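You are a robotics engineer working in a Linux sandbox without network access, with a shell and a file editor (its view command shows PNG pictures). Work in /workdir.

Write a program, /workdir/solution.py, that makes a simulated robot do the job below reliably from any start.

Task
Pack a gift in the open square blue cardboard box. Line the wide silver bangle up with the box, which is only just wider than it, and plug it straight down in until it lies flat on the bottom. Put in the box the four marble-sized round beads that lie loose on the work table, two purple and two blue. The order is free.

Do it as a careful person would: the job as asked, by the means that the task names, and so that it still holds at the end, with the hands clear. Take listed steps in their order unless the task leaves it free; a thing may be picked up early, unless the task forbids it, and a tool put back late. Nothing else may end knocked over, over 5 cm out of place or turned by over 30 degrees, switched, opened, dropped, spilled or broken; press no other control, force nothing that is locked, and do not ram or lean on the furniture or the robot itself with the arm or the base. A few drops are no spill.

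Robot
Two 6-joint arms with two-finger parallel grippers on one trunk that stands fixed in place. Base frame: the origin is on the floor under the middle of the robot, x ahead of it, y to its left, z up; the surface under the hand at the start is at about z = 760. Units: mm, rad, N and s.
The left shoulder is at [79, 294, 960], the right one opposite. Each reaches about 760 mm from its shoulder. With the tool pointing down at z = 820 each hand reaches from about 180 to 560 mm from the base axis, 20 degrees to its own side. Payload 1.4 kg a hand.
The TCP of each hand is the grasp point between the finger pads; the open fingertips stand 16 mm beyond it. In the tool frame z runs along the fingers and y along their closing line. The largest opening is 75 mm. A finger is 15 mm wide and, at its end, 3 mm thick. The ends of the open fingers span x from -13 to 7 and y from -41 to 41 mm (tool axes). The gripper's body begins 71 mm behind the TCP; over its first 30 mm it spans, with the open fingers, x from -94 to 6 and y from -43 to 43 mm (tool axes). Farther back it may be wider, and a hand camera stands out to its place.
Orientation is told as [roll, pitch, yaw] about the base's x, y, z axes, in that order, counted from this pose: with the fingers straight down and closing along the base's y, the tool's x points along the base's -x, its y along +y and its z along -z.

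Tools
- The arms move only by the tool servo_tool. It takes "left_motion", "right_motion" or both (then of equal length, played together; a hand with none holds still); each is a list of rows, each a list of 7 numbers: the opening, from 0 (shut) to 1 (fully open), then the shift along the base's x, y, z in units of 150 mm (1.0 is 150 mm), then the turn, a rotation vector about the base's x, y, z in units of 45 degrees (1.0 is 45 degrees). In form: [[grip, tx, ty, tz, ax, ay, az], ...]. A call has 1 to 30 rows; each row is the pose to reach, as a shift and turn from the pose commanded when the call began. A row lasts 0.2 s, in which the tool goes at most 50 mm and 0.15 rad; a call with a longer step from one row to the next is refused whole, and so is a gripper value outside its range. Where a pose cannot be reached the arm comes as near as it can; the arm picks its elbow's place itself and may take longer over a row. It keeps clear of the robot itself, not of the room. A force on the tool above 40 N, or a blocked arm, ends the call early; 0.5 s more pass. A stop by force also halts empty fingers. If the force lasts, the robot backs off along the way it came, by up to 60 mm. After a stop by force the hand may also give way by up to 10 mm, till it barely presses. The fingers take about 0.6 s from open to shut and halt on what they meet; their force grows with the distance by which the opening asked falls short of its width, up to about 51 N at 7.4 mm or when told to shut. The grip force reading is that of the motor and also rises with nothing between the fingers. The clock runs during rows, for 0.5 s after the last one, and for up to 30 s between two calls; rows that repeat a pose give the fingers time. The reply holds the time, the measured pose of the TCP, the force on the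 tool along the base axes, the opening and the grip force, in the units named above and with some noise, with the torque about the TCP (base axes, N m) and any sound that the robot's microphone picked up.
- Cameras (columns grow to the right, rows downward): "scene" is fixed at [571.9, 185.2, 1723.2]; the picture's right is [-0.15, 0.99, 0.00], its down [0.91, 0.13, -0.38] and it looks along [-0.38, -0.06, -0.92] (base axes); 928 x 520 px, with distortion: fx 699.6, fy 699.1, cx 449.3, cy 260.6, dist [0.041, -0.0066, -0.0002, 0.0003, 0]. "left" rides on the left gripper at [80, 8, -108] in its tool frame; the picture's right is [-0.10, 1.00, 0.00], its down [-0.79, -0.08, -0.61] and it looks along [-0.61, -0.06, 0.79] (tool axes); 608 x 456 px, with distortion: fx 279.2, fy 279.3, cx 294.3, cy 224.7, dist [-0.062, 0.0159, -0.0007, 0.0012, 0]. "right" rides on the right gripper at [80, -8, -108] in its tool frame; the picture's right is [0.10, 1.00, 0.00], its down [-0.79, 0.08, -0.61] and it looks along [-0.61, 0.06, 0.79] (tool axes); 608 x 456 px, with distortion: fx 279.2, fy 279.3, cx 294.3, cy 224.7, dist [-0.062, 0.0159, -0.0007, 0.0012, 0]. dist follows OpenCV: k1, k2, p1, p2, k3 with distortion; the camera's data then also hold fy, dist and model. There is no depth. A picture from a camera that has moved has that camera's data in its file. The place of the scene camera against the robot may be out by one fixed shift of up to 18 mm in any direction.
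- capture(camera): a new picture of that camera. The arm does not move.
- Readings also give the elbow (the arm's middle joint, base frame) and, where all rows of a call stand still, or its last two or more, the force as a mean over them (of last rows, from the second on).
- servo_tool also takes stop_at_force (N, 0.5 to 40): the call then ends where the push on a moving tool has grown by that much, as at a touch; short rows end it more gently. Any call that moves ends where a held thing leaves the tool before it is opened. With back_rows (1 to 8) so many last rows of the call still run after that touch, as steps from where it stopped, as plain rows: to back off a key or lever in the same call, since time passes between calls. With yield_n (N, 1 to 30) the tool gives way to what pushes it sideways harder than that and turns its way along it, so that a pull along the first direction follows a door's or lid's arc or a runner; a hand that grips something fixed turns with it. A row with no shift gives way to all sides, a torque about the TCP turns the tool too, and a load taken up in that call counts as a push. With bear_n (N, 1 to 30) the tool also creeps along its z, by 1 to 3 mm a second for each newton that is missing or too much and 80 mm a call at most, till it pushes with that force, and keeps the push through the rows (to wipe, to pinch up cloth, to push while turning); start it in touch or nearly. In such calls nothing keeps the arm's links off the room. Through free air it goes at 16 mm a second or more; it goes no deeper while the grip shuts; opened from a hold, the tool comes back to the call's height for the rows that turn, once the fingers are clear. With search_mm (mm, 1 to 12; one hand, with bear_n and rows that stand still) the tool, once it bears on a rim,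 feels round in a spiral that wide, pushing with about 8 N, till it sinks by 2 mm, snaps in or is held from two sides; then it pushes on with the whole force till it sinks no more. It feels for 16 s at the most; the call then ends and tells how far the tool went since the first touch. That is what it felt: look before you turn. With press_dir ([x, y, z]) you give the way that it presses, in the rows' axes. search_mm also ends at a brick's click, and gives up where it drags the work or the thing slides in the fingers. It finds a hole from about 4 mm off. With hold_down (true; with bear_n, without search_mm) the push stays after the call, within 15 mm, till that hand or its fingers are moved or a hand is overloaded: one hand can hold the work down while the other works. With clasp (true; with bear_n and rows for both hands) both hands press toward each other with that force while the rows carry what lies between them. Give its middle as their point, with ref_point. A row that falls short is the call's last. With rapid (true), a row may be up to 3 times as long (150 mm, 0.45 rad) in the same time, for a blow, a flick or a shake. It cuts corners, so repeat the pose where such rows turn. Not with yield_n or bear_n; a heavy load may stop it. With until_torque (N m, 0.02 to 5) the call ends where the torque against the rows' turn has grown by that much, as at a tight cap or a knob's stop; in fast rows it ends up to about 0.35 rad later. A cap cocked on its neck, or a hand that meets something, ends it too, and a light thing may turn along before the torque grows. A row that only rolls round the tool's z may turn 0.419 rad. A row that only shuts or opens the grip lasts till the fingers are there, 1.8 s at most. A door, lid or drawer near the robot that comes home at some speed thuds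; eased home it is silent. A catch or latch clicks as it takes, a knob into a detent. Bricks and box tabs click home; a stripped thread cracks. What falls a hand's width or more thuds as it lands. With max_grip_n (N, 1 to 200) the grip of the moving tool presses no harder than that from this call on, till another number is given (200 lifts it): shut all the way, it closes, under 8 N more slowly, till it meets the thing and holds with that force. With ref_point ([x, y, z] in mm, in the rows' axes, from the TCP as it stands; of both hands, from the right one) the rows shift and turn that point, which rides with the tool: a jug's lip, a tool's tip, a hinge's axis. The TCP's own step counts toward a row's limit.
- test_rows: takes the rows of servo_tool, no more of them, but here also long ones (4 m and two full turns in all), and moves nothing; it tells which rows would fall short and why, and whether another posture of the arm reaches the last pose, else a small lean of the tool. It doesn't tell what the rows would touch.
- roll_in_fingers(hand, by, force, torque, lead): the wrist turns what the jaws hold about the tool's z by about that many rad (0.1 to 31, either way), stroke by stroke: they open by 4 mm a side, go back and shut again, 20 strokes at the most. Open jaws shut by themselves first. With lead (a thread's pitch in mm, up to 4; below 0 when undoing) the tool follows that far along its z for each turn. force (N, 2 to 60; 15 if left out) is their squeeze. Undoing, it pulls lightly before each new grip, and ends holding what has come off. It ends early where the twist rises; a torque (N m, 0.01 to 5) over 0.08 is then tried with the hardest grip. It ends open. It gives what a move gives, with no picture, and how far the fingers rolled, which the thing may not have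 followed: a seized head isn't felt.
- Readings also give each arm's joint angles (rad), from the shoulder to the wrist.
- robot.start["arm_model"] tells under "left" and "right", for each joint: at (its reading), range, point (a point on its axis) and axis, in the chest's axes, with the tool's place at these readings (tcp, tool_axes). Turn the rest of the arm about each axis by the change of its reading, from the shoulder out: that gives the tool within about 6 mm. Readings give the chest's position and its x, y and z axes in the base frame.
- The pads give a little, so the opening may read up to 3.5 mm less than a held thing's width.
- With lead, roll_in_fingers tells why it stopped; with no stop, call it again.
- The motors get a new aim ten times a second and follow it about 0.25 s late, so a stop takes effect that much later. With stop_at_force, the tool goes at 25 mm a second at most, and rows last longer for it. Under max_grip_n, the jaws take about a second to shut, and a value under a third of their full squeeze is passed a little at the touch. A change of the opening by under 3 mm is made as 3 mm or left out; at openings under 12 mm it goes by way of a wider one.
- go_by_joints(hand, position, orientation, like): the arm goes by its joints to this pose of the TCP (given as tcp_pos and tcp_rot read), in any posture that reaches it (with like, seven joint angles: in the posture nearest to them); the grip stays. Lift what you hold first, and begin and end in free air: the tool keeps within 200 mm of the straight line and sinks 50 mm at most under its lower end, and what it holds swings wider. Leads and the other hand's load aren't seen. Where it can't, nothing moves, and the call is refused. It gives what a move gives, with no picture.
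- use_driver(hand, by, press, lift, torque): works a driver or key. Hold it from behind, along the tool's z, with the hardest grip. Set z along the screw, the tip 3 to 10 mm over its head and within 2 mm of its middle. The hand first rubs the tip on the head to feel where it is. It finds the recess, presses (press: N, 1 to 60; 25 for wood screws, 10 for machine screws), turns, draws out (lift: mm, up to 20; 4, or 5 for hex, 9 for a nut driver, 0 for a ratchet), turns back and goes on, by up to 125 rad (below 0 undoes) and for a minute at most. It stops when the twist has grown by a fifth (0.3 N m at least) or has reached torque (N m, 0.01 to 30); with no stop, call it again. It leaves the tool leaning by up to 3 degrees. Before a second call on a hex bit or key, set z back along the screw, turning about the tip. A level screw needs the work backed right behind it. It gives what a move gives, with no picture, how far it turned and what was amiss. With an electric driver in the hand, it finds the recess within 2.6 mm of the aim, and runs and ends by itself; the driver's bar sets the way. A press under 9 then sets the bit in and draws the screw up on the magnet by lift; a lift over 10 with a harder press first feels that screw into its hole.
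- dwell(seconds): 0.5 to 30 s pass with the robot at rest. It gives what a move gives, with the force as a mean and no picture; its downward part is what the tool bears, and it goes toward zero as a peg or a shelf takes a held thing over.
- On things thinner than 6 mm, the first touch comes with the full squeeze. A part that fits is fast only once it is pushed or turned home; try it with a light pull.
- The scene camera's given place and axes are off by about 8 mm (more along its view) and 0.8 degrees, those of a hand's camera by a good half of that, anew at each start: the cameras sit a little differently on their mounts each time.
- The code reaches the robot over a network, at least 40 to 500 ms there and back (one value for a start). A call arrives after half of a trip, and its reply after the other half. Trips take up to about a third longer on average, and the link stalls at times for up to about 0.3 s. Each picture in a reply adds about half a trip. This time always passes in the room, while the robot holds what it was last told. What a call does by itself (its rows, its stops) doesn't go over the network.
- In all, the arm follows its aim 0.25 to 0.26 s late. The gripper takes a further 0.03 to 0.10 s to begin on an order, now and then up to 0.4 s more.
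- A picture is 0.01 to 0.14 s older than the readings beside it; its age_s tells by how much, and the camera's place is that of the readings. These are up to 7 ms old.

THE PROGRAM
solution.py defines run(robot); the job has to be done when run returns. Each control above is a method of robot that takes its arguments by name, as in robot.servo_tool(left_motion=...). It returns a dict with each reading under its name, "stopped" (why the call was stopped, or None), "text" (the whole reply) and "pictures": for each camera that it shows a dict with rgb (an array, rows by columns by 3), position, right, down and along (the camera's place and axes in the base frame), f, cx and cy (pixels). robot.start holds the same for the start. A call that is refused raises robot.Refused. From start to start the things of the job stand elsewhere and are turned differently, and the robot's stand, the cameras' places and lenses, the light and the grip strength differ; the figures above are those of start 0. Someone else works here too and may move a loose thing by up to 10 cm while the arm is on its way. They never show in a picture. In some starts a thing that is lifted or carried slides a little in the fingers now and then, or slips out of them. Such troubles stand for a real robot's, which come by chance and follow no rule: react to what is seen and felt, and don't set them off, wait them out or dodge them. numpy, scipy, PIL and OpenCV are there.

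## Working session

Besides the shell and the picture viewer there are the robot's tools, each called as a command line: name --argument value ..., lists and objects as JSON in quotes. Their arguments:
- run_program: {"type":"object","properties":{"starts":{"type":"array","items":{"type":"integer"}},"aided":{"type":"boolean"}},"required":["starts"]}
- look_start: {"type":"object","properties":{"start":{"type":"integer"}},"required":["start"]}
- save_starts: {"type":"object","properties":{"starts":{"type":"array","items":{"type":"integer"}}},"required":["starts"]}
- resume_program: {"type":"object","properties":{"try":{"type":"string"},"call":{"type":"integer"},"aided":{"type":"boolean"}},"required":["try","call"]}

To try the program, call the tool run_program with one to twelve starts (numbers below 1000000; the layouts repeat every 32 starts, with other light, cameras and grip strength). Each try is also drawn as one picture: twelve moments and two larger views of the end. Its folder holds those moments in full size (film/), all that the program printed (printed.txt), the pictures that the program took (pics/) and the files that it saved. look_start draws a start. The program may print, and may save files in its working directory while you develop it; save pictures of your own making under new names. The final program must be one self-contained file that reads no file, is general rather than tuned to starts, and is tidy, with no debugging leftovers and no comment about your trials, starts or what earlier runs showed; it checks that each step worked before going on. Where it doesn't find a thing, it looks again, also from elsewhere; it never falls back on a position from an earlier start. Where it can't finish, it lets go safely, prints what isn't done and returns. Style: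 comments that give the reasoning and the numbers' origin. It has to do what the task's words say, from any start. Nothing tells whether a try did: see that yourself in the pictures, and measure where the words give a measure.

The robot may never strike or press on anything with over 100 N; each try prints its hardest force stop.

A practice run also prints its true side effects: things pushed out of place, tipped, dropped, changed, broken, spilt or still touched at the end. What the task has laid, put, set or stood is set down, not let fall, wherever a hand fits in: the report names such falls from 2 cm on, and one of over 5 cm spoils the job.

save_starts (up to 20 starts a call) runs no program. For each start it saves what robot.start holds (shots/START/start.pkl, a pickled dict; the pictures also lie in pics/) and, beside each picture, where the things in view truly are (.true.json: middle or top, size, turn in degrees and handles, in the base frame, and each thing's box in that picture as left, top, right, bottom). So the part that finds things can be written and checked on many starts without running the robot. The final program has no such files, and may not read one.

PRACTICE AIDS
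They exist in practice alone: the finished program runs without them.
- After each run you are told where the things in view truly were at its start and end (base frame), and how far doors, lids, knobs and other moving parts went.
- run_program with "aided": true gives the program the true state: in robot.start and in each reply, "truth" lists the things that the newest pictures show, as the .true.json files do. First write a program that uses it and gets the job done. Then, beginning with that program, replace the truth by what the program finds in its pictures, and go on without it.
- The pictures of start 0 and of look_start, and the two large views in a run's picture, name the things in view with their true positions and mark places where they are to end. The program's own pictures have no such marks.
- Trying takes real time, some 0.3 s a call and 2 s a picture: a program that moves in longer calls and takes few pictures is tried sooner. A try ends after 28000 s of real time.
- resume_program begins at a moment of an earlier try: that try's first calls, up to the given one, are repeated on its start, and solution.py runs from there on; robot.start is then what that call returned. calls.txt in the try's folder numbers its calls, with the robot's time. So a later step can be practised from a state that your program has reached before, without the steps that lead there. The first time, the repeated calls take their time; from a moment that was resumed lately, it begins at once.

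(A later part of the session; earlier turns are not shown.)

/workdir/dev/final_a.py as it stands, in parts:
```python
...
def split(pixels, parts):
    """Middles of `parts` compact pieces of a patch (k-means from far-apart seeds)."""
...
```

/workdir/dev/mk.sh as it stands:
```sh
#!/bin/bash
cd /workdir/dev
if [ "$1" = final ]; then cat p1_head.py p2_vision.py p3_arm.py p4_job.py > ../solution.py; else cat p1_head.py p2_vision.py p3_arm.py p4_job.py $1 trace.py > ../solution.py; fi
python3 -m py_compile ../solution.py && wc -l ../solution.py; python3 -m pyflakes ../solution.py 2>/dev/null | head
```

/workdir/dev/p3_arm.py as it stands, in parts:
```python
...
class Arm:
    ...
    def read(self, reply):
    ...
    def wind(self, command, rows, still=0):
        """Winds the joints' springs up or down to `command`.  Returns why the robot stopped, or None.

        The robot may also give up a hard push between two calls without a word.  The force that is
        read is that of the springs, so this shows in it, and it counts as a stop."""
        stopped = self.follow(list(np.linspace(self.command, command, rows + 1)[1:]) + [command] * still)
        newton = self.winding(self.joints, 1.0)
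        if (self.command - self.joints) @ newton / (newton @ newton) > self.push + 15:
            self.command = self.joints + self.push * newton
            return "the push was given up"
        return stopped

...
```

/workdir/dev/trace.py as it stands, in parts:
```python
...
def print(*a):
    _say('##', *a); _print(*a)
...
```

```bash
cd /workdir; for s in 102 138 22 74 78 168; do echo "== $s"; cat runs/057_start$s/printed.txt | head; grep -h "press believed" runs/057_start$s/trace.txt | sed -E 's/turned \[[^]]*\]//; s/\] \[[^]]*\] w/] w/' | cut -c1-130; done; grep -n "_box Box" runs/057_start22/trace.txt | awk '{print $1,$2,$4,$5,$6,$7,$8,$9}' | head -40
```

```text
== 102
[38] t=56 l press believed 8.7 moved [ -3.5   3.5 -11.8]  F [-2.9, 1.7, 2.9] w 49.9  
[39] t=62 l press believed 29.1 moved [ -5.8   4.2 -13.5]  F [3.0, -1.1, 23.8] w 49.9  
[40] t=64 l press believed 37.9 moved [-2.4  1.7 -6. ]  F [4.2, -2.9, 30.7] w 49.9  
[41] t=65 l press believed 37.9 moved [0. 0. 0.]  F [5.5, -2.3, 30.5] w 49.9  
[42] t=66 l press believed 34.4 moved [ 0.3 -0.1  0.5]  F [1.4, -1.4, 27.1] w 49.9  
[43] t=68 l press believed 24.3 moved [ 3.5 -2.4  6.6]  F [-0.3, -0.2, 22.4] w 49.9  
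[44] t=69 l press believed 1.6 moved [ 5.  -3.4  5.6]  F [2.3, -1.2, -0.4] w 49.9  
[45] t=70 l press believed -0.6 moved [-0.3  0.   0.2]  F [-3.4, 2.5, -1.6] w 49.9  
== 138
[37] t=67 l press believed 6.3 moved [ -6.2   4.5 -13.3]  F [-3.9, 2.2, 1.8] w 51.5  
[38] t=72 l press believed 27.8 moved [ -5.2   2.  -14.2]  F [-0.2, 0.3, 24.2] w 51.5  
[39] t=75 l press believed 34.5 moved [-3.4  0.3 -6.6]  F [-0.7, 1.1, 30.2] w 51.5  
[40] t=76 l press believed 34.5 moved [-0.1 -0.   0. ]  F [-0.3, 0.4, 30.3] w 51.5  
[41] t=78 l press believed 31.3 moved [ 0.1 -0.2  0.6]  F [-2.3, 1.5, 27.5] w 51.5  
[42] t=79 l press believed 23.6 moved [ 4.2 -1.2  7.2]  F [2.8, -1.9, 20.8] w 51.5  
[43] t=81 l press believed 2.2 moved [ 3.1 -1.6  7.8]  F [4.6, -3.5, -0.7] w 51.5  
[44] t=83 l press believed 0.2 moved [0.4 0.5 0.4]  F [1.9, -1.6, -1.4] w 51.5  
== 22
[38] t=68 l press believed 6.0 moved [ -2.2  -2.2 -11.6]  F [-2.5, 2.1, 4.0] w 51.0  
[39] t=74 l press believed 27.6 moved [ -3.6   0.8 -12.4]  F [2.4, -1.7, 26.7] w 51.0  
[40] t=77 l press believed 31.3 moved [-1.5  0.9 -4.7]  F [2.6, -2.9, 30.1] w 51.0  
[41] t=78 l press believed 31.3 moved [0. 0. 0.]  F [2.4, -2.9, 29.1] w 51.0  
[42] t=79 l press believed 29.5 moved [ 1.  -1.1  3.8]  F [-1.6, 1.7, 26.9] w 51.0  
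[43] t=81 l press believed 21.6 moved [ 2.3 -1.6  2.8]  F [0.6, -0.1, 19.6] w 51.0  
[44] t=83 l press believed 0.9 moved [ 1.7 -0.7  2.7]  F [-3.8, 1.6, 1.5] w 51.0  
[45] t=84 l press believed 0.2 moved [ 0.3 -0.5  0.5]  F [-1.6, 0.9, -0.1] w 51.0  
== 74
[36] t=68 l press believed 6.1 moved [ -7.4   4.  -12.5]  F [-3.5, 2.1, 2.0] w 51.5  
[37] t=74 l press believed 27.4 moved [ -5.7   2.4 -15.1]  F [-0.2, -0.1, 23.6] w 51.5  
[38] t=76 l press believed 34.7 moved [-3.1  0.9 -6.4]  F [1.8, -1.2, 30.4] w 51.5  
[39] t=78 l press believed 34.7 moved [0. 0. 0.]  F [1.9, -1.1, 29.9] w 51.5  
[40] t=79 l press believed 31.5 moved [-0.3 -0.5  0.5]  F [-3.7, 2.3, 27.7] w 51.5  
[41] t=80 l press believed 23.9 moved [ 4.8 -1.6  8.2]  F [-1.3, 0.2, 20.7] w 51.5  
[42] t=83 l press believed 1.6 moved [ 2.6 -1.3  6. ]  F [-4.8, 4.2, -1.7] w 51.5  
[43] t=84 l press believed 0.2 moved [0.6 0.4 0.7]  F [3.3, -1.6, -1.1] w 51.5  
== 78
[32] t=47 l press believed 4.8 moved [ -6.1   0.8 -14.6]  F [-3.0, 0.7, 1.7] w 50.2  
[33] t=52 l press believed 28.3 moved [-4.3  1.3 -8.9]  F [2.9, -2.0, 24.4] w 50.4  
[34] t=55 l press believed 34.3 moved [-2.5  0.5 -4.6]  F [-0.5, 0.7, 30.2] w 50.4  
[35] t=56 l press believed 34.3 moved [0. 0. 0.]  F [-1.1, 1.1, 30.5] w 50.4  
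[36] t=57 l press believed 31.7 moved [ 1.  -0.1  2.2]  F [1.4, 1.2, 27.6] w 50.4  
[37] t=58 l press believed 23.5 moved [ 3.2 -1.8  3.9]  F [0.3, 1.2, 20.6] w 50.4  
[38] t=60 l press believed 0.8 moved [ 1.8 -1.   2. ]  F [4.0, -1.4, -0.6] w 50.4  
[39] t=61 l press believed -0.0 moved [ 0.   0.  -0.1]  F [4.6, -1.8, -1.8] w 50.4  
== 168
[34] t=50 l press believed 5.6 moved [ -2.7   0.  -14.4]  F [-4.7, 2.8, 3.3] w 52.3  
[35] t=55 l press believed 27.9 moved [ -3.6   1.  -11. ]  F [-2.9, 0.9, 24.9] w 52.3  
[36] t=58 l press believed 33.2 moved [-2.6  1.8 -5.6]  F [-1.4, -0.4, 31.2] w 52.3  
[37] t=59 l press believed 33.2 moved [0. 0. 0.]  F [-1.6, 0.8, 30.8] w 52.3  
[38] t=60 l press believed 30.5 moved [ 0.7 -1.   1.9]  F [0.1, -0.7, 28.3] w 52.3  
[39] t=61 l press believed 22.9 moved [ 3.6 -1.2  5. ]  F [-0.2, -0.7, 21.4] w 52.3  
[40] t=63 l press believed 0.9 moved [ 2.1 -0.2  2.7]  F [2.3, -2.3, -0.2] w 52.3  
[41] t=64 l press believed -0.0 moved [-0.  -0.1 -0.2]  F [0.7, -0.4, -0.4] w 52.3  
4: find_box [342.3 -41. 766.2] yaw 36.8 lean
7: find_box [342.2 -40.9 766.2] yaw 36.6 lean
14: find_box [358.3 -47. 760.4] yaw 34.5 lean
18: fit_box [364. -43.2 762.1] yaw 34.5 lean
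42: find_box [404.3 -6.4 761.1] yaw 33.7 lean
45: fit_box [404.1 -2.7 760.3] yaw 33.5 lean
48: fit_box [404.2 -2.2 760.1] yaw 33.8 lean
51: fit_box [403.5 -2.1 759. ] yaw 33.8
54: fit_box [402.8 -2.8 759.2] yaw 33.6 lean
57: fit_box [405. 4.2 759.3] yaw 33.6 lean
71: fit_box [403.3 5.8 760.4] yaw 33.5 lean
90: fit_box [403.6 4.4 759.6] yaw 33.6 lean
94: fit_box [402.9 3.3 760.4] yaw 33.6 lean
102: fit_box [404.1 6.1 759.7] yaw 33.7 lean
107: find_box [398.9 7.1 759.8] yaw 35.0 lean
111: fit_box [403.4 3.3 760. ] yaw 34.8
128: fit_box [402. 5.8 759.5] yaw 34.9 lean
132: fit_box [403.3 4.6 759.8] yaw 34.5 lean
135: fit_box [403.2 4.5 759.6] yaw 34.5 lean
143: fit_box [402.2 5.2 760.5] yaw 35.0 lean
161: fit_box [401.6 5. 760.4] yaw 34.8 lean
165: fit_box [401.9 5.7 760.6] yaw 35.0 lean
173: fit_box [401.7 5.4 759.9] yaw 35.0 lean
191: fit_box [401.6 4.2 760. ] yaw 34.9
195: fit_box [401.4 4.2 760.2] yaw 34.7 lean
203: fit_box [403.4 2.6 760.2] yaw 34.5 lean
```

```bash
cd /workdir/dev; python3 - <<'EOF'
s=open('p3_arm.py').read()
old='''        if (self.command - self.joints) @ newton / (newton @ newton) > self.push + 15:
'''
new='''        if (self.command - self.joints) @ newton / (newton @ newton) > max(self.push + 15, 2 * self.push):
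'''
assert old in s
s=s.replace(old,new)
old='''        The robot may also give up a hard push between two calls without a word.  The force that is
        read is that of the springs, so this shows in it, and it counts as a stop."""'''
new='''        The robot may also give up a hard push between two calls without a word.  Then the force
        falls short of the springs' by more than friction can explain, and that counts as a stop."""'''
assert old in s
s=s.replace(old,new)
open('p3_arm.py','w').write(s)
EOF
./mk.sh final; cp ../solution.py final_b.py; awk 'length>120' ../solution.py | wc -l
```

```text
1643 ../solution.py
0
```

run_program --starts '[24,25,26,27,28,29,30,31]'

```text
start 24: the program ran to its end; ended at 291 s after 186 calls; force stops 0; side effects: none; picture: runs/058_start24/film.png
truly, at the start (base frame, mm): silver bangle middle [564.0, 124.0, 769.0], turned -16.0 degrees; gift box middle [437.0, 4.0, 773.0], turned 144.0 degrees; large amethyst bead middle [480.0, -376.0, 768.0], turned 22.0 degrees; large amethyst bead middle [509.0, 331.0, 768.0], turned -14.0 degrees; large lapis bead middle [383.0, -224.0, 768.0], turned 170.0 degrees; large lapis bead middle [476.0, -280.0, 768.0], turned 52.0 degrees; copper disc middle [665.0, 535.0, 761.0], turned -90.0 degrees
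truly, at the end (base frame, mm): silver bangle middle [416.0, 6.0, 773.0], turned -31.0 degrees; gift box middle [416.0, 6.0, 773.0], turned 146.0 degrees; large amethyst bead middle [431.0, 7.0, 772.0], turned 59.0 degrees; large amethyst bead middle [404.0, 10.0, 772.0], turned -22.0 degrees; large lapis bead middle [420.0, 29.0, 772.0], turned 160.0 degrees; large lapis bead middle [428.0, -12.0, 772.0], turned 28.0 degrees
truly, parts that move: chain-nose pliers handle turns from 17 (shut) to 0 (open) degrees: -0 at the start, -0 to -0 on the way, -0 at the end; flat-nose pliers handle turns from 17 (shut) to 0 (open) degrees: -0 at the start, -0 to -0 on the way, -0 at the end; round-nose pliers handle turns from 17 (shut) to 0 (open) degrees: -0 at the start, -0 to -0 on the way, -0 at the end

start 25: the program ran to its end; ended at 298 s after 216 calls; force stops 0; side effects: none; picture: runs/058_start25/film.png
truly, at the start (base frame, mm): silver bangle middle [401.0, 293.0, 769.0], turned 146.0 degrees; gift box middle [467.0, -101.0, 773.0], turned 106.0 degrees; large amethyst bead middle [290.0, -308.0, 768.0], turned -25.0 degrees; large amethyst bead middle [313.0, 235.0, 768.0], turned 128.0 degrees; large lapis bead middle [337.0, -185.0, 768.0], turned 11.0 degrees; large lapis bead middle [423.0, -25.0, 768.0], turned 156.0 degrees; round pendant blank middle [566.0, -82.0, 761.0], turned -90.0 degrees; round-nose pliers handle middle [589.0, -265.0, 764.0], turned to -0.0 degrees (shut 17.0, open 0.0); chain-nose pliers middle [580.0, 97.0, 764.0], turned -90.0 degrees; round-nose pliers middle [613.0, -292.0, 764.0], turned 28.0 degrees; chain-nose pliers handle middle [616.0, 105.0, 764.0], turned to -0.0 degrees (shut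 17.0, open 0.0); peacock pendant middle [588.0, -2.0, 766.0], turned -90.0 degrees; wire-wrapped silk bead middle [626.0, -43.0, 765.0], turned -91.0 degrees; stone bead link middle [609.0, -18.0, 764.0], turned -90.0 degrees; stone bead link middle [639.0, -68.0, 764.0], turned 174.0 degrees; stone bead link middle [609.0, 13.0, 764.0], turned 90.0 degrees
truly, at the end (base frame, mm): silver bangle middle [467.0, -94.0, 774.0], turned 71.0 degrees; gift box middle [466.0, -94.0, 773.0], turned 104.0 degrees; large amethyst bead middle [479.0, -114.0, 772.0], turned 28.0 degrees; large amethyst bead middle [462.0, -85.0, 772.0], turned 68.0 degrees; large lapis bead middle [443.0, -96.0, 772.0], turned 33.0 degrees; large lapis bead middle [482.0, -76.0, 772.0], turned 161.0 degrees; leather polishing block middle [570.0, -530.0, 772.0], turned -20.0 degrees; copper disc middle [565.0, 585.0, 761.0], turned -90.0 degrees; steel bench block middle [590.0, 520.0, 769.0], turned -84.0 degrees; turquoise bead middle [575.0, 405.0, 764.0], turned -43.0 degrees; howlite bead middle [560.0, -355.0, 764.0], turned 4.0 degrees; copper disc middle [605.0, 600.0, 761.0], turned -90.0 degrees; copper disc middle [632.0, 573.0, 761.0], turned -90.0 degrees; flat-nose pliers middle [607.0, 323.0, 764.0], turned -18.0 degrees; flat-nose pliers handle middle [610.0, 358.0, 764.0], turned to -0.0 degrees (shut 17.0, open 0.0)
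truly, parts that move: round-nose pliers handle turns from 17 (shut) to 0 (open) degrees: -0 at the start, -0 to -0 on the way, -0 at the end; chain-nose pliers handle turns from 17 (shut) to 0 (open) degrees: -0 at the start, -0 to -0 on the way, -0 at the end; flat-nose pliers handle turns from 17 (shut) to 0 (open) degrees: -0 at the start, -0 to -0 on the way, -0 at the end

start 26: the program ran to its end; ended at 227 s after 145 calls; force stops 0; side effects: none; picture: runs/058_start26/film.png
truly, at the start (base frame, mm): silver bangle middle [432.0, 160.0, 769.0], turned 6.0 degrees; gift box middle [463.0, -2.0, 773.0], turned 22.0 degrees; large amethyst bead middle [402.0, -379.0, 768.0], turned 105.0 degrees; large amethyst bead middle [429.0, 227.0, 768.0], turned -105.0 degrees; large lapis bead middle [475.0, -369.0, 768.0], turned 171.0 degrees; large lapis bead middle [323.0, -47.0, 768.0], turned 100.0 degrees; round pendant blank middle [616.0, -132.0, 761.0], turned -90.0 degrees; copper disc middle [615.0, 535.0, 761.0], turned -90.0 degrees; turquoise bead middle [625.0, 355.0, 764.0], turned -43.0 degrees; steel bench block middle [640.0, 470.0, 769.0], turned -84.0 degrees; round-nose pliers handle middle [639.0, -315.0, 764.0], turned to -0.0 degrees (shut 17.0, open 0.0); round-nose pliers middle [663.0, -342.0, 764.0], turned 28.0 degrees; peacock pendant middle [638.0, -53.0, 766.0], turned -90.0 degrees; flat-nose pliers middle [657.0, 273.0, 764.0], turned -18.0 degrees; copper disc middle [655.0, 550.0, 761.0], turned -90.0 degrees; stone bead link middle [659.0, -68.0, 764.0], turned -90.0 degrees
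truly, at the end (base frame, mm): silver bangle middle [459.0, 7.0, 773.0], turned -10.0 degrees; gift box middle [460.0, 6.0, 773.0], turned 23.0 degrees; large amethyst bead middle [470.0, 13.0, 772.0], turned 126.0 degrees; large amethyst bead middle [474.0, -12.0, 772.0], turned -137.0 degrees; large lapis bead middle [451.0, -1.0, 772.0], turned -168.0 degrees; large lapis bead middle [449.0, 21.0, 772.0], turned -101.0 degrees; copper disc middle [615.0, 535.0, 761.0], turned -90.0 degrees; howlite bead middle [610.0, -405.0, 764.0], turned 4.0 degrees; steel bench block middle [640.0, 470.0, 769.0], turned -84.0 degrees; copper disc middle [655.0, 550.0, 761.0], turned -90.0 degrees; turquoise bead middle [625.0, 355.0, 764.0], turned -43.0 degrees
truly, parts that move: round-nose pliers handle turns from 17 (shut) to 0 (open) degrees: -0 at the start, -0 to -0 on the way, -0 at the end; chain-nose pliers handle turns from 17 (shut) to 0 (open) degrees: -0 at the start, -0 to -0 on the way, -0 at the end; flat-nose pliers handle turns from 17 (shut) to 0 (open) degrees: -0 at the start, -0 to -0 on the way, -0 at the end; kitchen scale tare button slides from 0 (shut) to 2 (open) mm: -0 at the start, -0 to -0 on the way, -0 at the end

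start 27: the program ran to its end; ended at 227 s after 181 calls; force stops 0; side effects: none; picture: runs/058_start27/film.png
truly, at the start (base frame, mm): silver bangle middle [458.0, 211.0, 769.0], turned -33.0 degrees; gift box middle [329.0, 36.0, 773.0], turned -123.0 degrees; large amethyst bead middle [276.0, -311.0, 768.0], turned 47.0 degrees; large amethyst bead middle [312.0, 267.0, 768.0], turned 112.0 degrees; large lapis bead middle [302.0, -151.0, 768.0], turned 125.0 degrees; large lapis bead middle [282.0, -225.0, 768.0], turned -8.0 degrees; round pendant blank middle [566.0, -82.0, 761.0], turned -90.0 degrees; turquoise bead middle [575.0, 405.0, 764.0], turned -43.0 degrees; round-nose pliers handle middle [589.0, -265.0, 764.0], turned to -0.0 degrees (shut 17.0, open 0.0); steel bench block middle [590.0, 520.0, 769.0], turned -84.0 degrees; peacock pendant middle [588.0, -3.0, 766.0], turned -90.0 degrees; stone bead link middle [609.0, -18.0, 764.0], turned -90.0 degrees; round-nose pliers middle [613.0, -292.0, 764.0], turned 28.0 degrees; flat-nose pliers middle [607.0, 323.0, 764.0], turned -18.0 degrees; wire-wrapped silk bead middle [626.0, -44.0, 765.0], turned -91.0 degrees; flat-nose pliers handle middle [610.0, 358.0, 764.0], turned to -0.0 degrees (shut 17.0, open 0.0)
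truly, at the end (base frame, mm): silver bangle middle [396.0, 33.0, 773.0], turned -59.0 degrees; gift box middle [396.0, 33.0, 773.0], turned -118.0 degrees; large amethyst bead middle [412.0, 16.0, 772.0], turned 73.0 degrees; large amethyst bead middle [377.0, 47.0, 772.0], turned 51.0 degrees; large lapis bead middle [403.0, 38.0, 772.0], turned 118.0 degrees; large lapis bead middle [384.0, 27.0, 772.0], turned 1.0 degrees; leather polishing block middle [570.0, -530.0, 772.0], turned -20.0 degrees; turquoise bead middle [575.0, 405.0, 764.0], turned -43.0 degrees; howlite bead middle [560.0, -355.0, 764.0], turned 4.0 degrees; flat-nose pliers middle [607.0, 323.0, 764.0], turned -18.0 degrees; flat-nose pliers handle middle [610.0, 358.0, 764.0], turned to -0.0 degrees (shut 17.0, open 0.0); round-nose pliers middle [613.0, -292.0, 764.0], turned 28.0 degrees; measuring jug middle [620.0, -730.0, 832.0], turned 155.0 degrees
truly, parts that move: round-nose pliers handle turns from 17 (shut) to 0 (open) degrees: -0 at the start, -0 to -0 on the way, -0 at the end; flat-nose pliers handle turns from 17 (shut) to 0 (open) degrees: -0 at the start, -0 to -0 on the way, -0 at the end; chain-nose pliers handle turns from 17 (shut) to 0 (open) degrees: -0 at the start, -0 to -0 on the way, -0 at the end

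start 28: the program ran to its end; ended at 277 s after 202 calls; force stops 0; side effects: none; picture: runs/058_start28/film.png
truly, at the start (base frame, mm): silver bangle middle [377.0, 42.0, 769.0], turned 16.0 degrees; gift box middle [402.0, -135.0, 773.0], turned 154.0 degrees; large amethyst bead middle [269.0, -106.0, 768.0], turned -104.0 degrees; large amethyst bead middle [258.0, 424.0, 768.0], turned -169.0 degrees; large lapis bead middle [329.0, -262.0, 768.0], turned -21.0 degrees; large lapis bead middle [350.0, -224.0, 768.0], turned -91.0 degrees; howlite bead middle [560.0, -355.0, 764.0], turned 4.0 degrees; round-nose pliers handle middle [589.0, -265.0, 764.0], turned to -0.0 degrees (shut 17.0, open 0.0); round-nose pliers middle [613.0, -292.0, 764.0], turned 28.0 degrees; chain-nose pliers middle [580.0, 97.0, 764.0], turned -90.0 degrees; peacock pendant middle [588.0, -3.0, 766.0], turned -90.0 degrees; chain-nose pliers handle middle [616.0, 105.0, 764.0], turned to -0.0 degrees (shut 17.0, open 0.0); wire-wrapped silk bead middle [626.0, -44.0, 765.0], turned -91.0 degrees; wire-wrapped silk bead middle [633.0, 34.0, 765.0], turned -128.0 degrees; wire-wrapped silk bead middle [663.0, -79.0, 765.0], turned -39.0 degrees
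truly, at the end (base frame, mm): silver bangle middle [401.0, -147.0, 773.0], turned -3.0 degrees; gift box middle [402.0, -147.0, 773.0], turned 156.0 degrees; large amethyst bead middle [385.0, -162.0, 772.0], turned -131.0 degrees; large amethyst bead middle [405.0, -161.0, 772.0], turned 86.0 degrees; large lapis bead middle [415.0, -142.0, 772.0], turned -3.0 degrees; large lapis bead middle [388.0, -130.0, 772.0], turned -132.0 degrees; leather polishing block middle [570.0, -530.0, 772.0], turned -20.0 degrees; steel bench block middle [590.0, 520.0, 769.0], turned -84.0 degrees; howlite bead middle [560.0, -355.0, 764.0], turned 4.0 degrees; turquoise bead middle [575.0, 405.0, 764.0], turned -43.0 degrees; copper disc middle [605.0, 600.0, 761.0], turned -90.0 degrees; flat-nose pliers middle [607.0, 323.0, 764.0], turned -18.0 degrees; flat-nose pliers handle middle [610.0, 358.0, 764.0], turned to -0.0 degrees (shut 17.0, open 0.0); round-nose pliers middle [613.0, -292.0, 764.0], turned 28.0 degrees
truly, parts that move: round-nose pliers handle turns from 17 (shut) to 0 (open) degrees: -0 at the start, -0 to -0 on the way, -0 at the end; chain-nose pliers handle turns from 17 (shut) to 0 (open) degrees: -0 at the start, -0 to -0 on the way, -0 at the end; flat-nose pliers handle turns from 17 (shut) to 0 (open) degrees: -0 at the start, -0 to -0 on the way, -0 at the end

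start 29: the program ran to its end; ended at 246 s after 180 calls; force stops 0; side effects: none; picture: runs/058_start29/film.png
truly, at the start (base frame, mm): silver bangle middle [371.0, 132.0, 769.0], turned 123.0 degrees; gift box middle [524.0, -107.0, 773.0], turned -27.0 degrees; large amethyst bead middle [327.0, -138.0, 768.0], turned -153.0 degrees; large amethyst bead middle [344.0, 378.0, 768.0], turned 59.0 degrees; large lapis bead middle [466.0, -266.0, 768.0], turned 99.0 degrees; large lapis bead middle [339.0, -77.0, 768.0], turned 119.0 degrees; round pendant blank middle [616.0, -132.0, 761.0], turned -90.0 degrees; peacock pendant middle [638.0, -53.0, 766.0], turned -90.0 degrees; stone bead link middle [659.0, -68.0, 764.0], turned -90.0 degrees; stone bead link middle [659.0, -37.0, 764.0], turned 90.0 degrees; copper disc middle [615.0, 535.0, 761.0], turned -90.0 degrees; wire-wrapped silk bead middle [676.0, -94.0, 765.0], turned -91.0 degrees; round-nose pliers handle middle [639.0, -315.0, 764.0], turned to -0.0 degrees (shut 17.0, open 0.0); steel bench block middle [640.0, 470.0, 769.0], turned -84.0 degrees; chain-nose pliers middle [630.0, 47.0, 764.0], turned -90.0 degrees
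truly, at the end (base frame, mm): silver bangle middle [522.0, -122.0, 773.0], turned 92.0 degrees; gift box middle [522.0, -122.0, 773.0], turned -28.0 degrees; large amethyst bead middle [505.0, -122.0, 772.0], turned -51.0 degrees; large amethyst bead middle [520.0, -110.0, 772.0], turned -27.0 degrees; large lapis bead middle [532.0, -144.0, 772.0], turned 171.0 degrees; large lapis bead middle [540.0, -110.0, 772.0], turned 126.0 degrees; howlite bead middle [610.0, -405.0, 764.0], turned 4.0 degrees
truly, parts that move: round-nose pliers handle turns from 17 (shut) to 0 (open) degrees: -0 at the start, -0 to -0 on the way, -0 at the end; chain-nose pliers handle turns from 17 (shut) to 0 (open) degrees: -0 at the start, -0 to -0 on the way, -0 at the end; flat-nose pliers handle turns from 17 (shut) to 0 (open) degrees: -0 at the start, -0 to -0 on the way, -0 at the end

start 30: the program ran to its end; ended at 222 s after 168 calls; force stops 0; side effects: none; picture: runs/058_start30/film.png
truly, at the start (base frame, mm): silver bangle middle [460.0, 224.0, 769.0], turned -75.0 degrees; gift box middle [455.0, 51.0, 773.0], turned -44.0 degrees; large amethyst bead middle [406.0, -175.0, 768.0], turned -27.0 degrees; large amethyst bead middle [312.0, 371.0, 768.0], turned 29.0 degrees; large lapis bead middle [473.0, -300.0, 768.0], turned -28.0 degrees; large lapis bead middle [311.0, -56.0, 768.0], turned -20.0 degrees; round pendant blank middle [566.0, -32.0, 761.0], turned -90.0 degrees; round-nose pliers handle middle [589.0, -215.0, 764.0], turned to -0.0 degrees (shut 17.0, open 0.0); peacock pendant middle [588.0, 47.0, 766.0], turned -90.0 degrees; howlite bead middle [560.0, -305.0, 764.0], turned 4.0 degrees; round-nose pliers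 middle [613.0, -242.0, 764.0], turned 28.0 degrees; stone bead link middle [609.0, 32.0, 764.0], turned -90.0 degrees; wire-wrapped silk bead middle [626.0, 6.0, 765.0], turned -91.0 degrees; turquoise bead middle [575.0, 455.0, 764.0], turned -43.0 degrees; stone bead link middle [639.0, -18.0, 764.0], turned 174.0 degrees; stone bead link middle [609.0, 63.0, 764.0], turned 90.0 degrees
truly, at the end (base frame, mm): silver bangle middle [457.0, 61.0, 773.0], turned -99.0 degrees; gift box middle [457.0, 61.0, 773.0], turned -45.0 degrees; large amethyst bead middle [446.0, 54.0, 772.0], turned -7.0 degrees; large amethyst bead middle [472.0, 54.0, 772.0], turned -26.0 degrees; large lapis bead middle [466.0, 77.0, 772.0], turned 10.0 degrees; large lapis bead middle [448.0, 83.0, 772.0], turned 3.0 degrees; leather polishing block middle [570.0, -480.0, 772.0], turned -20.0 degrees; howlite bead middle [560.0, -305.0, 764.0], turned 4.0 degrees; finger ring middle [630.0, -590.0, 762.0], turned -90.0 degrees; measuring jug middle [620.0, -680.0, 832.0], turned 155.0 degrees; finger ring middle [660.0, -555.0, 762.0], turned -90.0 degrees
truly, parts that move: round-nose pliers handle turns from 17 (shut) to 0 (open) degrees: -0 at the start, -0 to -0 on the way, -0 at the end; flat-nose pliers handle turns from 17 (shut) to 0 (open) degrees: -0 at the start, -0 to -0 on the way, -0 at the end; chain-nose pliers handle turns from 17 (shut) to 0 (open) degrees: -0 at the start, -0 to -0 on the way, -0 at the end; kitchen scale tare button slides from 0 (shut) to 2 (open) mm: -0 at the start, -0 to -0 on the way, -0 at the end

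start 31: the program ran to its end; ended at 243 s after 166 calls; force stops 0; side effects: none; picture: runs/058_start31/film.png
truly, at the start (base frame, mm): silver bangle middle [392.0, 121.0, 769.0], turned 64.0 degrees; gift box middle [507.0, 12.0, 773.0], turned -125.0 degrees; large amethyst bead middle [345.0, -119.0, 768.0], turned 9.0 degrees; large amethyst bead middle [325.0, 378.0, 768.0], turned -161.0 degrees; large lapis bead middle [437.0, -335.0, 768.0], turned 46.0 degrees; large lapis bead middle [412.0, 7.0, 768.0], turned 40.0 degrees; chain-nose pliers middle [630.0, 97.0, 764.0], turned -90.0 degrees; peacock pendant middle [638.0, -3.0, 766.0], turned -90.0 degrees; chain-nose pliers handle middle [666.0, 105.0, 764.0], turned to -0.0 degrees (shut 17.0, open 0.0); stone bead link middle [659.0, 13.0, 764.0], turned 90.0 degrees; round pendant blank middle [616.0, -82.0, 761.0], turned -90.0 degrees; stone bead link middle [659.0, -18.0, 764.0], turned -90.0 degrees; flat-nose pliers middle [657.0, 323.0, 764.0], turned -18.0 degrees; wire-wrapped silk bead middle [683.0, 34.0, 765.0], turned -128.0 degrees
truly, at the end (base frame, mm): silver bangle middle [496.0, 17.0, 773.0], turned 59.0 degrees; gift box middle [495.0, 16.0, 773.0], turned -125.0 degrees; large amethyst bead middle [514.0, 4.0, 772.0], turned 26.0 degrees; large amethyst bead middle [496.0, 33.0, 772.0], turned 132.0 degrees; large lapis bead middle [498.0, 7.0, 772.0], turned 64.0 degrees; large lapis bead middle [512.0, 27.0, 772.0], turned 97.0 degrees; leather polishing block middle [620.0, -530.0, 772.0], turned -20.0 degrees; copper disc middle [615.0, 585.0, 761.0], turned -90.0 degrees; steel bench block middle [640.0, 520.0, 769.0], turned -84.0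 degrees; turquoise bead middle [625.0, 405.0, 764.0], turned -43.0 degrees; howlite bead middle [610.0, -355.0, 764.0], turned 4.0 degrees; copper disc middle [655.0, 600.0, 761.0], turned -90.0 degrees
truly, parts that move: chain-nose pliers handle turns from 17 (shut) to 0 (open) degrees: -0 at the start, -0 to -0 on the way, -0 at the end; flat-nose pliers handle turns from 17 (shut) to 0 (open) degrees: -0 at the start, -0 to -0 on the way, -0 at the end; round-nose pliers handle turns from 17 (shut) to 0 (open) degrees: -0 at the start, -0 to -0 on the way, -0 at the end
the box isn't seen on the table under the bangle
```

```bash
cd /workdir; tail -3 runs/058_start25/calls.txt; cat runs/058_start25/printed.txt; ls runs/058_start25/pics | head -80 | tr '\n' ' '; echo; sed -n 25,70p runs/058_start25/calls.txt | tr '\n' ';'; echo; sed -n 15,70p runs/058_start31/calls.txt | tr '\n' ';'; grep -n "BOX_FLOOR\|BANGLE_HEIGHT =\|BOX_HALF" dev/p1_head.py
```

```text
214 293.3 s servo_tool
215 293.4 s capture
216 297.5 s servo_tool
000_left.json 000_left.png 000_right.json 000_right.png 000_scene.json 000_scene.png 004_scene.json 004_scene.png 007_left.json 007_left.png 010_left.json 010_left.png 014_left.json 014_left.png 016_left.json 016_left.png 023_left.json 023_left.png 026_left.json 026_left.png 028_left.json 028_left.png 031_left.json 031_left.png 045_scene.json 045_scene.png 048_right.json 048_right.png 051_right.json 051_right.png 054_right.json 054_right.png 057_right.json 057_right.png 063_right.json 063_right.png 065_right.json 065_right.png 068_right.json 068_right.png 073_right.json 073_right.png 075_right.json 075_right.png 077_right.json 077_right.png 079_right.json 079_right.png 097_right.json 097_right.png 102_right.json 102_right.png 105_right.json 105_right.png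 109_right.json 109_right.png 114_right.json 114_right.png 116_right.json 116_right.png 125_right.json 125_right.png 129_right.json 129_right.png 131_right.json 131_right.png 137_right.json 137_right.png 142_right.json 142_right.png 147_right.json 147_right.png 149_right.json 149_right.png 158_right.json 158_right.png 167_right.json 167_right.png 170_right.json 170_right.png 
25 40.1 s capture;26 42.2 s servo_tool;27 43.3 s servo_tool;28 43.5 s test_rows;29 47.8 s servo_tool;30 49.5 s servo_tool;31 51.2 s servo_tool;32 52.0 s servo_tool;33 53.3 s servo_tool;34 55.0 s servo_tool;35 60.0 s servo_tool;36 60.3 s capture;37 61.2 s test_rows;38 65.1 s servo_tool;39 65.2 s capture;40 66.5 s servo_tool;41 66.7 s capture;42 67.1 s test_rows;43 69.3 s servo_tool;44 69.5 s capture;45 72.0 s servo_tool;46 72.1 s capture;47 74.2 s servo_tool;48 75.8 s servo_tool;49 77.1 s servo_tool;50 78.0 s servo_tool;51 78.1 s capture;52 79.6 s servo_tool;53 79.7 s capture;54 85.6 s servo_tool;55 85.7 s capture;56 87.9 s servo_tool;57 88.9 s servo_tool;58 91.9 s servo_tool;59 92.1 s capture;60 93.3 s servo_tool;61 93.4 s capture;62 94.8 s servo_tool;63 95.0 s capture;64 96.8 s servo_tool;65 96.9 s capture;66 102.2 s servo_tool;67 107.6 s servo_tool;68 110.2 s servo_tool;69 111.3 s servo_tool;70 112.2 s servo_tool;
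15 28.3 s servo_tool;16 28.4 s capture;17 30.0 s servo_tool;18 30.2 s capture;19 36.1 s servo_tool;20 36.3 s capture;21 38.4 s servo_tool;22 39.6 s servo_tool;23 42.5 s servo_tool;24 42.6 s capture;25 44.1 s servo_tool;26 44.2 s capture;27 45.7 s servo_tool;28 45.8 s capture;29 47.3 s servo_tool;30 47.4 s capture;31 53.5 s servo_tool;32 56.0 s servo_tool;33 57.0 s servo_tool;34 57.9 s servo_tool;35 59.2 s servo_tool;36 61.0 s servo_tool;37 62.2 s servo_tool;38 63.3 s servo_tool;39 65.0 s servo_tool;40 66.1 s servo_tool;41 70.4 s servo_tool;42 70.6 s capture;43 72.2 s servo_tool;44 76.5 s servo_tool;45 76.8 s capture;46 77.8 s test_rows;47 78.1 s test_rows;48 79.2 s servo_tool;49 82.8 s servo_tool;50 83.0 s capture;51 85.2 s servo_tool;52 85.4 s capture;53 86.9 s servo_tool;54 88.6 s servo_tool;55 89.5 s servo_tool;56 89.6 s capture;57 92.1 s servo_tool;58 93.8 s servo_tool;59 99.1 s servo_tool;60 99.3 s capture;61 100.7 s servo_tool;62 100.9 s capture;63 103.0 s servo_tool;64 104.2 s servo_tool;65 105.1 s servo_tool;66 106.8 s servo_tool;67 108.5 s servo_tool;68 109.8 s servo_tool;69 110.9 s servo_tool;70 111.1 s capture;18:BOX_HALF, BOX_HEIGHT, BOX_FLOOR = 39.7, 26.0, 4.0
19:BANGLE_INNER, BANGLE_HEIGHT = 32.5, 18.0
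```

View /workdir/runs/058_start25/film.png

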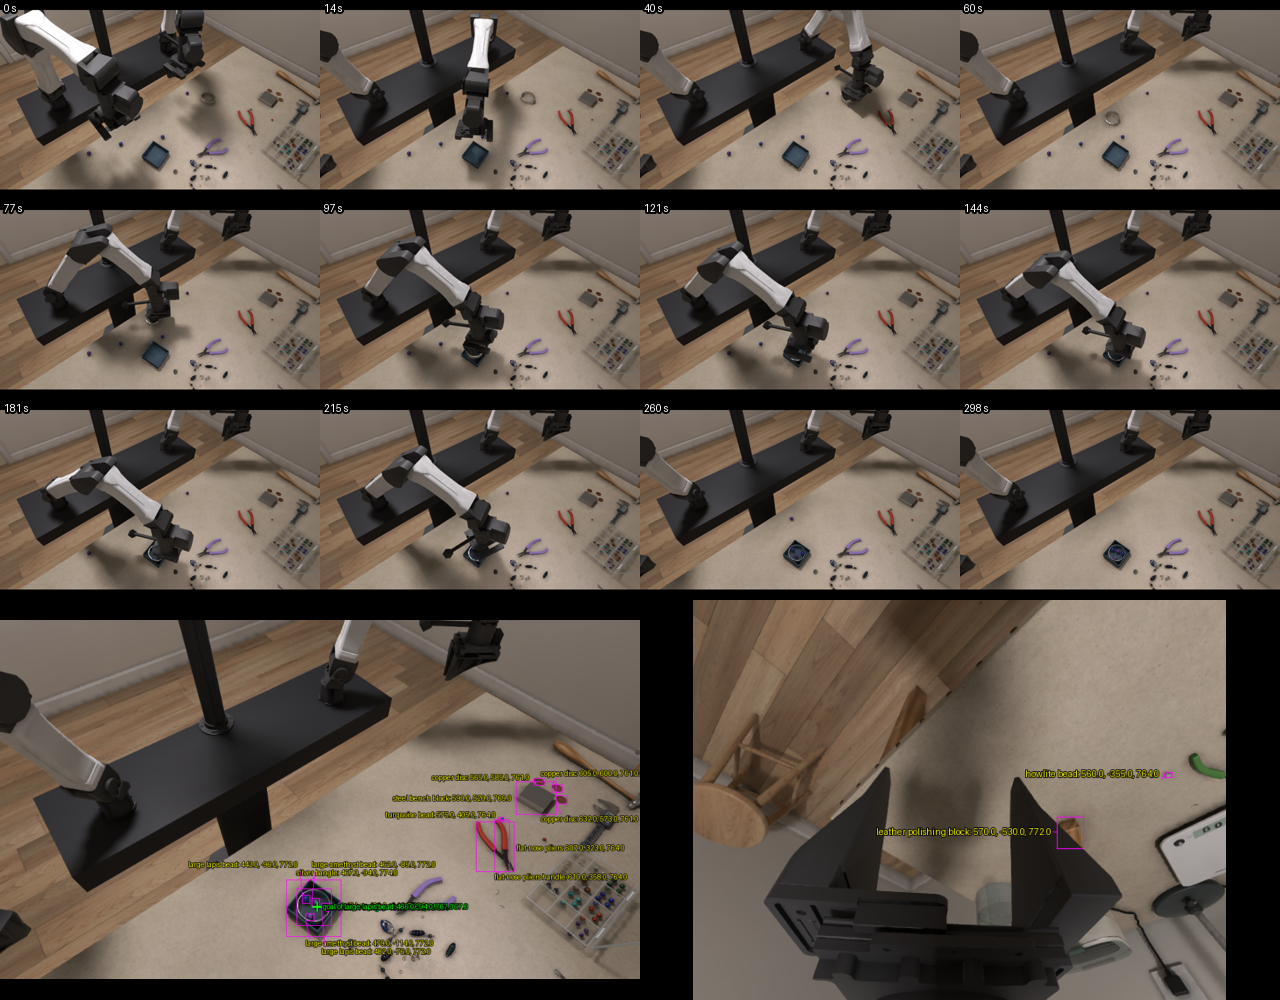

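```bash
cd /workdir; sed -n 66,100p runs/058_start25/calls.txt | tr '\n' ';'; cat > solution.py <<'EOF'
def run(robot):
    s=robot.start
    print({k:s[k] for k in s if k.startswith("right_") and k.split("_",1)[1] in ("tcp_pos","tcp_rot","force","width")}, s["t"])
    for cam in ("right","scene"):
        print([t for t in robot.capture(camera=cam)["truth"] if "gift" in t["name"] or "bangle" in t["name"]])
EOF
```

```text
66 102.2 s servo_tool;67 107.6 s servo_tool;68 110.2 s servo_tool;69 111.3 s servo_tool;70 112.2 s servo_tool;71 113.4 s servo_tool;72 115.3 s servo_tool;73 116.3 s servo_tool;74 117.9 s servo_tool;75 119.2 s servo_tool;76 120.8 s servo_tool;77 121.8 s servo_tool;78 122.0 s capture;79 122.6 s test_rows;80 122.8 s test_rows;81 124.0 s servo_tool;82 126.1 s servo_tool;83 126.3 s capture;84 128.0 s servo_tool;85 128.2 s capture;86 129.5 s servo_tool;87 131.2 s servo_tool;88 132.0 s servo_tool;89 132.2 s capture;90 134.3 s servo_tool;91 136.0 s servo_tool;92 138.7 s servo_tool;93 138.8 s capture;94 140.2 s servo_tool;95 140.4 s capture;96 142.4 s servo_tool;97 144.1 s servo_tool;98 144.9 s servo_tool;99 146.8 s servo_tool;100 148.4 s servo_tool;
```

resume_program --try "058_start25" --call 68 --aided true

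```text
start 25: the program ran to its end; ended at 111 s after 2 calls; force stops 0; side effects: bangle is still touched; picture: runs/059_start25/film.png
truly, at the start (base frame, mm): silver bangle middle [401.0, 293.0, 769.0], turned 146.0 degrees; gift box middle [467.0, -101.0, 773.0], turned 106.0 degrees; large amethyst bead middle [290.0, -308.0, 768.0], turned -25.0 degrees; large amethyst bead middle [313.0, 235.0, 768.0], turned 128.0 degrees; large lapis bead middle [337.0, -185.0, 768.0], turned 11.0 degrees; large lapis bead middle [423.0, -25.0, 768.0], turned 156.0 degrees; round pendant blank middle [566.0, -82.0, 761.0], turned -90.0 degrees; round-nose pliers handle middle [589.0, -265.0, 764.0], turned to -0.0 degrees (shut 17.0, open 0.0); chain-nose pliers middle [580.0, 97.0, 764.0], turned -90.0 degrees; round-nose pliers middle [613.0, -292.0, 764.0], turned 28.0 degrees; chain-nose pliers handle middle [616.0, 105.0, 764.0], turned to -0.0 degrees (shut 17.0, open 0.0); peacock pendant middle [588.0, -2.0, 766.0], turned -90.0 degrees; wire-wrapped silk bead middle [626.0, -43.0, 765.0], turned -91.0 degrees; stone bead link middle [609.0, -18.0, 764.0], turned -90.0 degrees; stone bead link middle [639.0, -68.0, 764.0], turned 174.0 degrees; stone bead link middle [609.0, 13.0, 764.0], turned 90.0 degrees
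truly, at the end (base frame, mm): silver bangle middle [456.0, -98.0, 773.0], turned 73.0 degrees; gift box middle [456.0, -98.0, 773.0], turned 105.0 degrees; large amethyst bead middle [290.0, -308.0, 768.0], turned -25.0 degrees; large amethyst bead middle [313.0, 235.0, 768.0], turned 128.0 degrees; large lapis bead middle [337.0, -185.0, 768.0], turned 11.0 degrees; large lapis bead middle [423.0, -25.0, 768.0], turned 156.0 degrees; round pendant blank middle [566.0, -82.0, 761.0], turned -90.0 degrees; peacock pendant middle [588.0, -2.0, 766.0], turned -90.0 degrees; wire offcut middle [575.0, -215.0, 760.0], turned -90.0 degrees; stone bead link middle [609.0, -18.0, 764.0], turned -90.0 degrees; wire-wrapped silk bead middle [626.0, -43.0, 765.0], turned -91.0 degrees; stone bead link middle [639.0, -68.0, 764.0], turned 174.0 degrees; stone bead link middle [609.0, 13.0, 764.0], turned 90.0 degrees; wire-wrapped silk bead middle [663.0, -79.0, 765.0], turned -39.0 degrees; round-nose pliers handle middle [589.0, -265.0, 764.0], turned to -0.0 degrees (shut 17.0, open 0.0); wire-wrapped silk bead middle [633.0, 34.0, 765.0], turned -128.0 degrees
truly, parts that move: round-nose pliers handle turns from 17 (shut) to 0 (open) degrees: -0 at the start, -0 to -0 on the way, -0 at the end; chain-nose pliers handle turns from 17 (shut) to 0 (open) degrees: -0 at the start, -0 to -0 on the way, -0 at the end; flat-nose pliers handle turns from 17 (shut) to 0 (open) degrees: -0 at the start, -0 to -0 on the way, -0 at the end
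{'right_tcp_pos': [444.6, -107.9, 778.7], 'right_tcp_rot': [0.023, -0.101, 0.438], 'right_force': [3.2, 2.1, 30.1], 'right_width': 50.5} 110.2
[{'name': 'silver bangle', 'centre': [456.0, -98.0, 773.0], 'size': [71.0, 71.0, 18.0], 'yaw': 73.0, 'tilt': 0, 'foot_top_z': [764.0, 782.0]}, {'name': 'gift box', 'centre': [456.0, -98.0, 773.0], 'size': [80.0, 80.0, 26.0], 'yaw': 105.0, 'tilt': 0, 'foot_top_z': [760.0, 786.0]}]
[{'name': 'silver bangle', 'centre': [456.0, -98.0, 773.0], 'size': [71.0, 71.0, 18.0], 'yaw': 73.0, 'tilt': 0, 'foot_top_z': [764.0, 782.0]}, {'name': 'gift box', 'centre': [456.0, -98.0, 773.0], 'size': [80.0, 80.0, 26.0], 'yaw': 105.0, 'tilt': 0, 'foot_top_z': [760.0, 786.0]}]
```

resume_program --try "058_start25" --call 73 --aided true

```text
start 25: the program ran to its end; ended at 117 s after 2 calls; force stops 0; side effects: gift box was pushed out of place; bangle is still touched; picture: runs/060_start25/film.png
truly, at the start (base frame, mm): silver bangle middle [401.0, 293.0, 769.0], turned 146.0 degrees; gift box middle [467.0, -101.0, 773.0], turned 106.0 degrees; large amethyst bead middle [290.0, -308.0, 768.0], turned -25.0 degrees; large amethyst bead middle [313.0, 235.0, 768.0], turned 128.0 degrees; large lapis bead middle [337.0, -185.0, 768.0], turned 11.0 degrees; large lapis bead middle [423.0, -25.0, 768.0], turned 156.0 degrees; round pendant blank middle [566.0, -82.0, 761.0], turned -90.0 degrees; round-nose pliers handle middle [589.0, -265.0, 764.0], turned to -0.0 degrees (shut 17.0, open 0.0); chain-nose pliers middle [580.0, 97.0, 764.0], turned -90.0 degrees; round-nose pliers middle [613.0, -292.0, 764.0], turned 28.0 degrees; chain-nose pliers handle middle [616.0, 105.0, 764.0], turned to -0.0 degrees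 (shut 17.0, open 0.0); peacock pendant middle [588.0, -2.0, 766.0], turned -90.0 degrees; wire-wrapped silk bead middle [626.0, -43.0, 765.0], turned -91.0 degrees; stone bead link middle [609.0, -18.0, 764.0], turned -90.0 degrees; stone bead link middle [639.0, -68.0, 764.0], turned 174.0 degrees; stone bead link middle [609.0, 13.0, 764.0], turned 90.0 degrees
truly, at the end (base frame, mm): silver bangle middle [464.0, -95.0, 788.0], turned 73.0 degrees; gift box middle [464.0, -95.0, 787.0], turned 105.0 degrees; large amethyst bead middle [290.0, -308.0, 768.0], turned -25.0 degrees; large amethyst bead middle [313.0, 235.0, 768.0], turned 128.0 degrees; large lapis bead middle [337.0, -185.0, 768.0], turned 11.0 degrees; large lapis bead middle [423.0, -25.0, 768.0], turned 156.0 degrees; round pendant blank middle [566.0, -82.0, 761.0], turned -90.0 degrees; peacock pendant middle [588.0, -2.0, 766.0], turned -90.0 degrees; stone bead link middle [609.0, -18.0, 764.0], turned -90.0 degrees; wire-wrapped silk bead middle [626.0, -43.0, 765.0], turned -91.0 degrees; stone bead link middle [639.0, -68.0, 764.0], turned 174.0 degrees; wire offcut middle [615.0, -200.0, 760.0], turned -25.0 degrees; stone bead link middle [609.0, 13.0, 764.0], turned 90.0 degrees; wire-wrapped silk bead middle [663.0, -79.0, 765.0], turned -39.0 degrees; round-nose pliers handle middle [589.0, -265.0, 764.0], turned to -0.0 degrees (shut 17.0, open 0.0); wire-wrapped silk bead middle [633.0, 34.0, 765.0], turned -128.0 degrees
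truly, parts that move: round-nose pliers handle turns from 17 (shut) to 0 (open) degrees: -0 at the start, -0 to -0 on the way, -0 at the end; chain-nose pliers handle turns from 17 (shut) to 0 (open) degrees: -0 at the start, -0 to -0 on the way, -0 at the end
{'right_tcp_pos': [457.8, -101.7, 794.0], 'right_tcp_rot': [0.014, -0.166, 0.438], 'right_force': [-3.1, -2.4, -1.3], 'right_width': 47.7} 116.3
[{'name': 'silver bangle', 'centre': [464.0, -95.0, 788.0], 'size': [71.0, 71.0, 18.0], 'yaw': 73.0, 'tilt': 12, 'foot_top_z': [769.0, 807.0]}, {'name': 'gift box', 'centre': [464.0, -95.0, 787.0], 'size': [80.0, 80.0, 26.0], 'yaw': 105.0, 'tilt': 10, 'foot_top_z': [766.0, 807.0]}]
[{'name': 'silver bangle', 'centre': [464.0, -95.0, 788.0], 'size': [71.0, 71.0, 18.0], 'yaw': 73.0, 'tilt': 12, 'foot_top_z': [769.0, 807.0]}, {'name': 'gift box', 'centre': [464.0, -95.0, 787.0], 'size': [80.0, 80.0, 26.0], 'yaw': 105.0, 'tilt': 10, 'foot_top_z': [766.0, 807.0]}]
```

resume_program --try "058_start25" --call 79 --aided true

```text
start 25: the program ran to its end; ended at 123 s after 2 calls; force stops 0; side effects: none; picture: runs/061_start25/film.png
truly, at the start (base frame, mm): silver bangle middle [401.0, 293.0, 769.0], turned 146.0 degrees; gift box middle [467.0, -101.0, 773.0], turned 106.0 degrees; large amethyst bead middle [290.0, -308.0, 768.0], turned -25.0 degrees; large amethyst bead middle [313.0, 235.0, 768.0], turned 128.0 degrees; large lapis bead middle [337.0, -185.0, 768.0], turned 11.0 degrees; large lapis bead middle [423.0, -25.0, 768.0], turned 156.0 degrees; round pendant blank middle [566.0, -82.0, 761.0], turned -90.0 degrees; round-nose pliers handle middle [589.0, -265.0, 764.0], turned to -0.0 degrees (shut 17.0, open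 0.0); chain-nose pliers middle [580.0, 97.0, 764.0], turned -90.0 degrees; round-nose pliers middle [613.0, -292.0, 764.0], turned 28.0 degrees; chain-nose pliers handle middle [616.0, 105.0, 764.0], turned to -0.0 degrees (shut 17.0, open 0.0); peacock pendant middle [588.0, -2.0, 766.0], turned -90.0 degrees; wire-wrapped silk bead middle [626.0, -43.0, 765.0], turned -91.0 degrees; stone bead link middle [609.0, -18.0, 764.0], turned -90.0 degrees; stone bead link middle [639.0, -68.0, 764.0], turned 174.0 degrees; stone bead link middle [609.0, 13.0, 764.0], turned 90.0 degrees
truly, at the end (base frame, mm): silver bangle middle [465.0, -94.0, 774.0], turned 72.0 degrees; gift box middle [465.0, -94.0, 773.0], turned 104.0 degrees; large amethyst bead middle [290.0, -308.0, 768.0], turned -25.0 degrees; large amethyst bead middle [313.0, 235.0, 768.0], turned 128.0 degrees; large lapis bead middle [337.0, -185.0, 768.0], turned 11.0 degrees; large lapis bead middle [423.0, -25.0, 768.0], turned 156.0 degrees; round pendant blank middle [566.0, -82.0, 761.0], turned -90.0 degrees; peacock pendant middle [588.0, -2.0, 766.0], turned -90.0 degrees; stone bead link middle [609.0, -18.0, 764.0], turned -90.0 degrees; wire-wrapped silk bead middle [626.0, -43.0, 765.0], turned -91.0 degrees; stone bead link middle [639.0, -68.0, 764.0], turned 174.0 degrees; stone bead link middle [609.0, 13.0, 764.0], turned 90.0 degrees; wire-wrapped silk bead middle [663.0, -79.0, 765.0], turned -39.0 degrees; round-nose pliers handle middle [589.0, -265.0, 764.0], turned to -0.0 degrees (shut 17.0, open 0.0); wire-wrapped silk bead middle [633.0, 34.0, 765.0], turned -128.0 degrees; lobster clasp middle [659.0, -6.0, 762.0], turned -32.0 degrees
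truly, parts that move: round-nose pliers handle turns from 17 (shut) to 0 (open) degrees: -0 at the start, -0 to -0 on the way, -0 at the end; chain-nose pliers handle turns from 17 (shut) to 0 (open) degrees: -0 at the start, -0 to -0 on the way, -0 at the end
{'right_tcp_pos': [461.2, -103.2, 853.5], 'right_tcp_rot': [0.035, -0.134, 0.45], 'right_force': [-4.6, -2.1, -0.3], 'right_width': 75.0} 122.6
[{'name': 'silver bangle', 'centre': [465.0, -94.0, 774.0], 'size': [71.0, 71.0, 18.0], 'yaw': 72.0, 'tilt': 1, 'foot_top_z': [764.0, 783.0]}, {'name': 'gift box', 'centre': [465.0, -94.0, 773.0], 'size': [80.0, 80.0, 26.0], 'yaw': 104.0, 'tilt': 0, 'foot_top_z': [760.0, 786.0]}]
[{'name': 'silver bangle', 'centre': [465.0, -94.0, 774.0], 'size': [71.0, 71.0, 18.0], 'yaw': 72.0, 'tilt': 1, 'foot_top_z': [764.0, 783.0]}, {'name': 'gift box', 'centre': [465.0, -94.0, 773.0], 'size': [80.0, 80.0, 26.0], 'yaw': 104.0, 'tilt': 0, 'foot_top_z': [760.0, 786.0]}]
```

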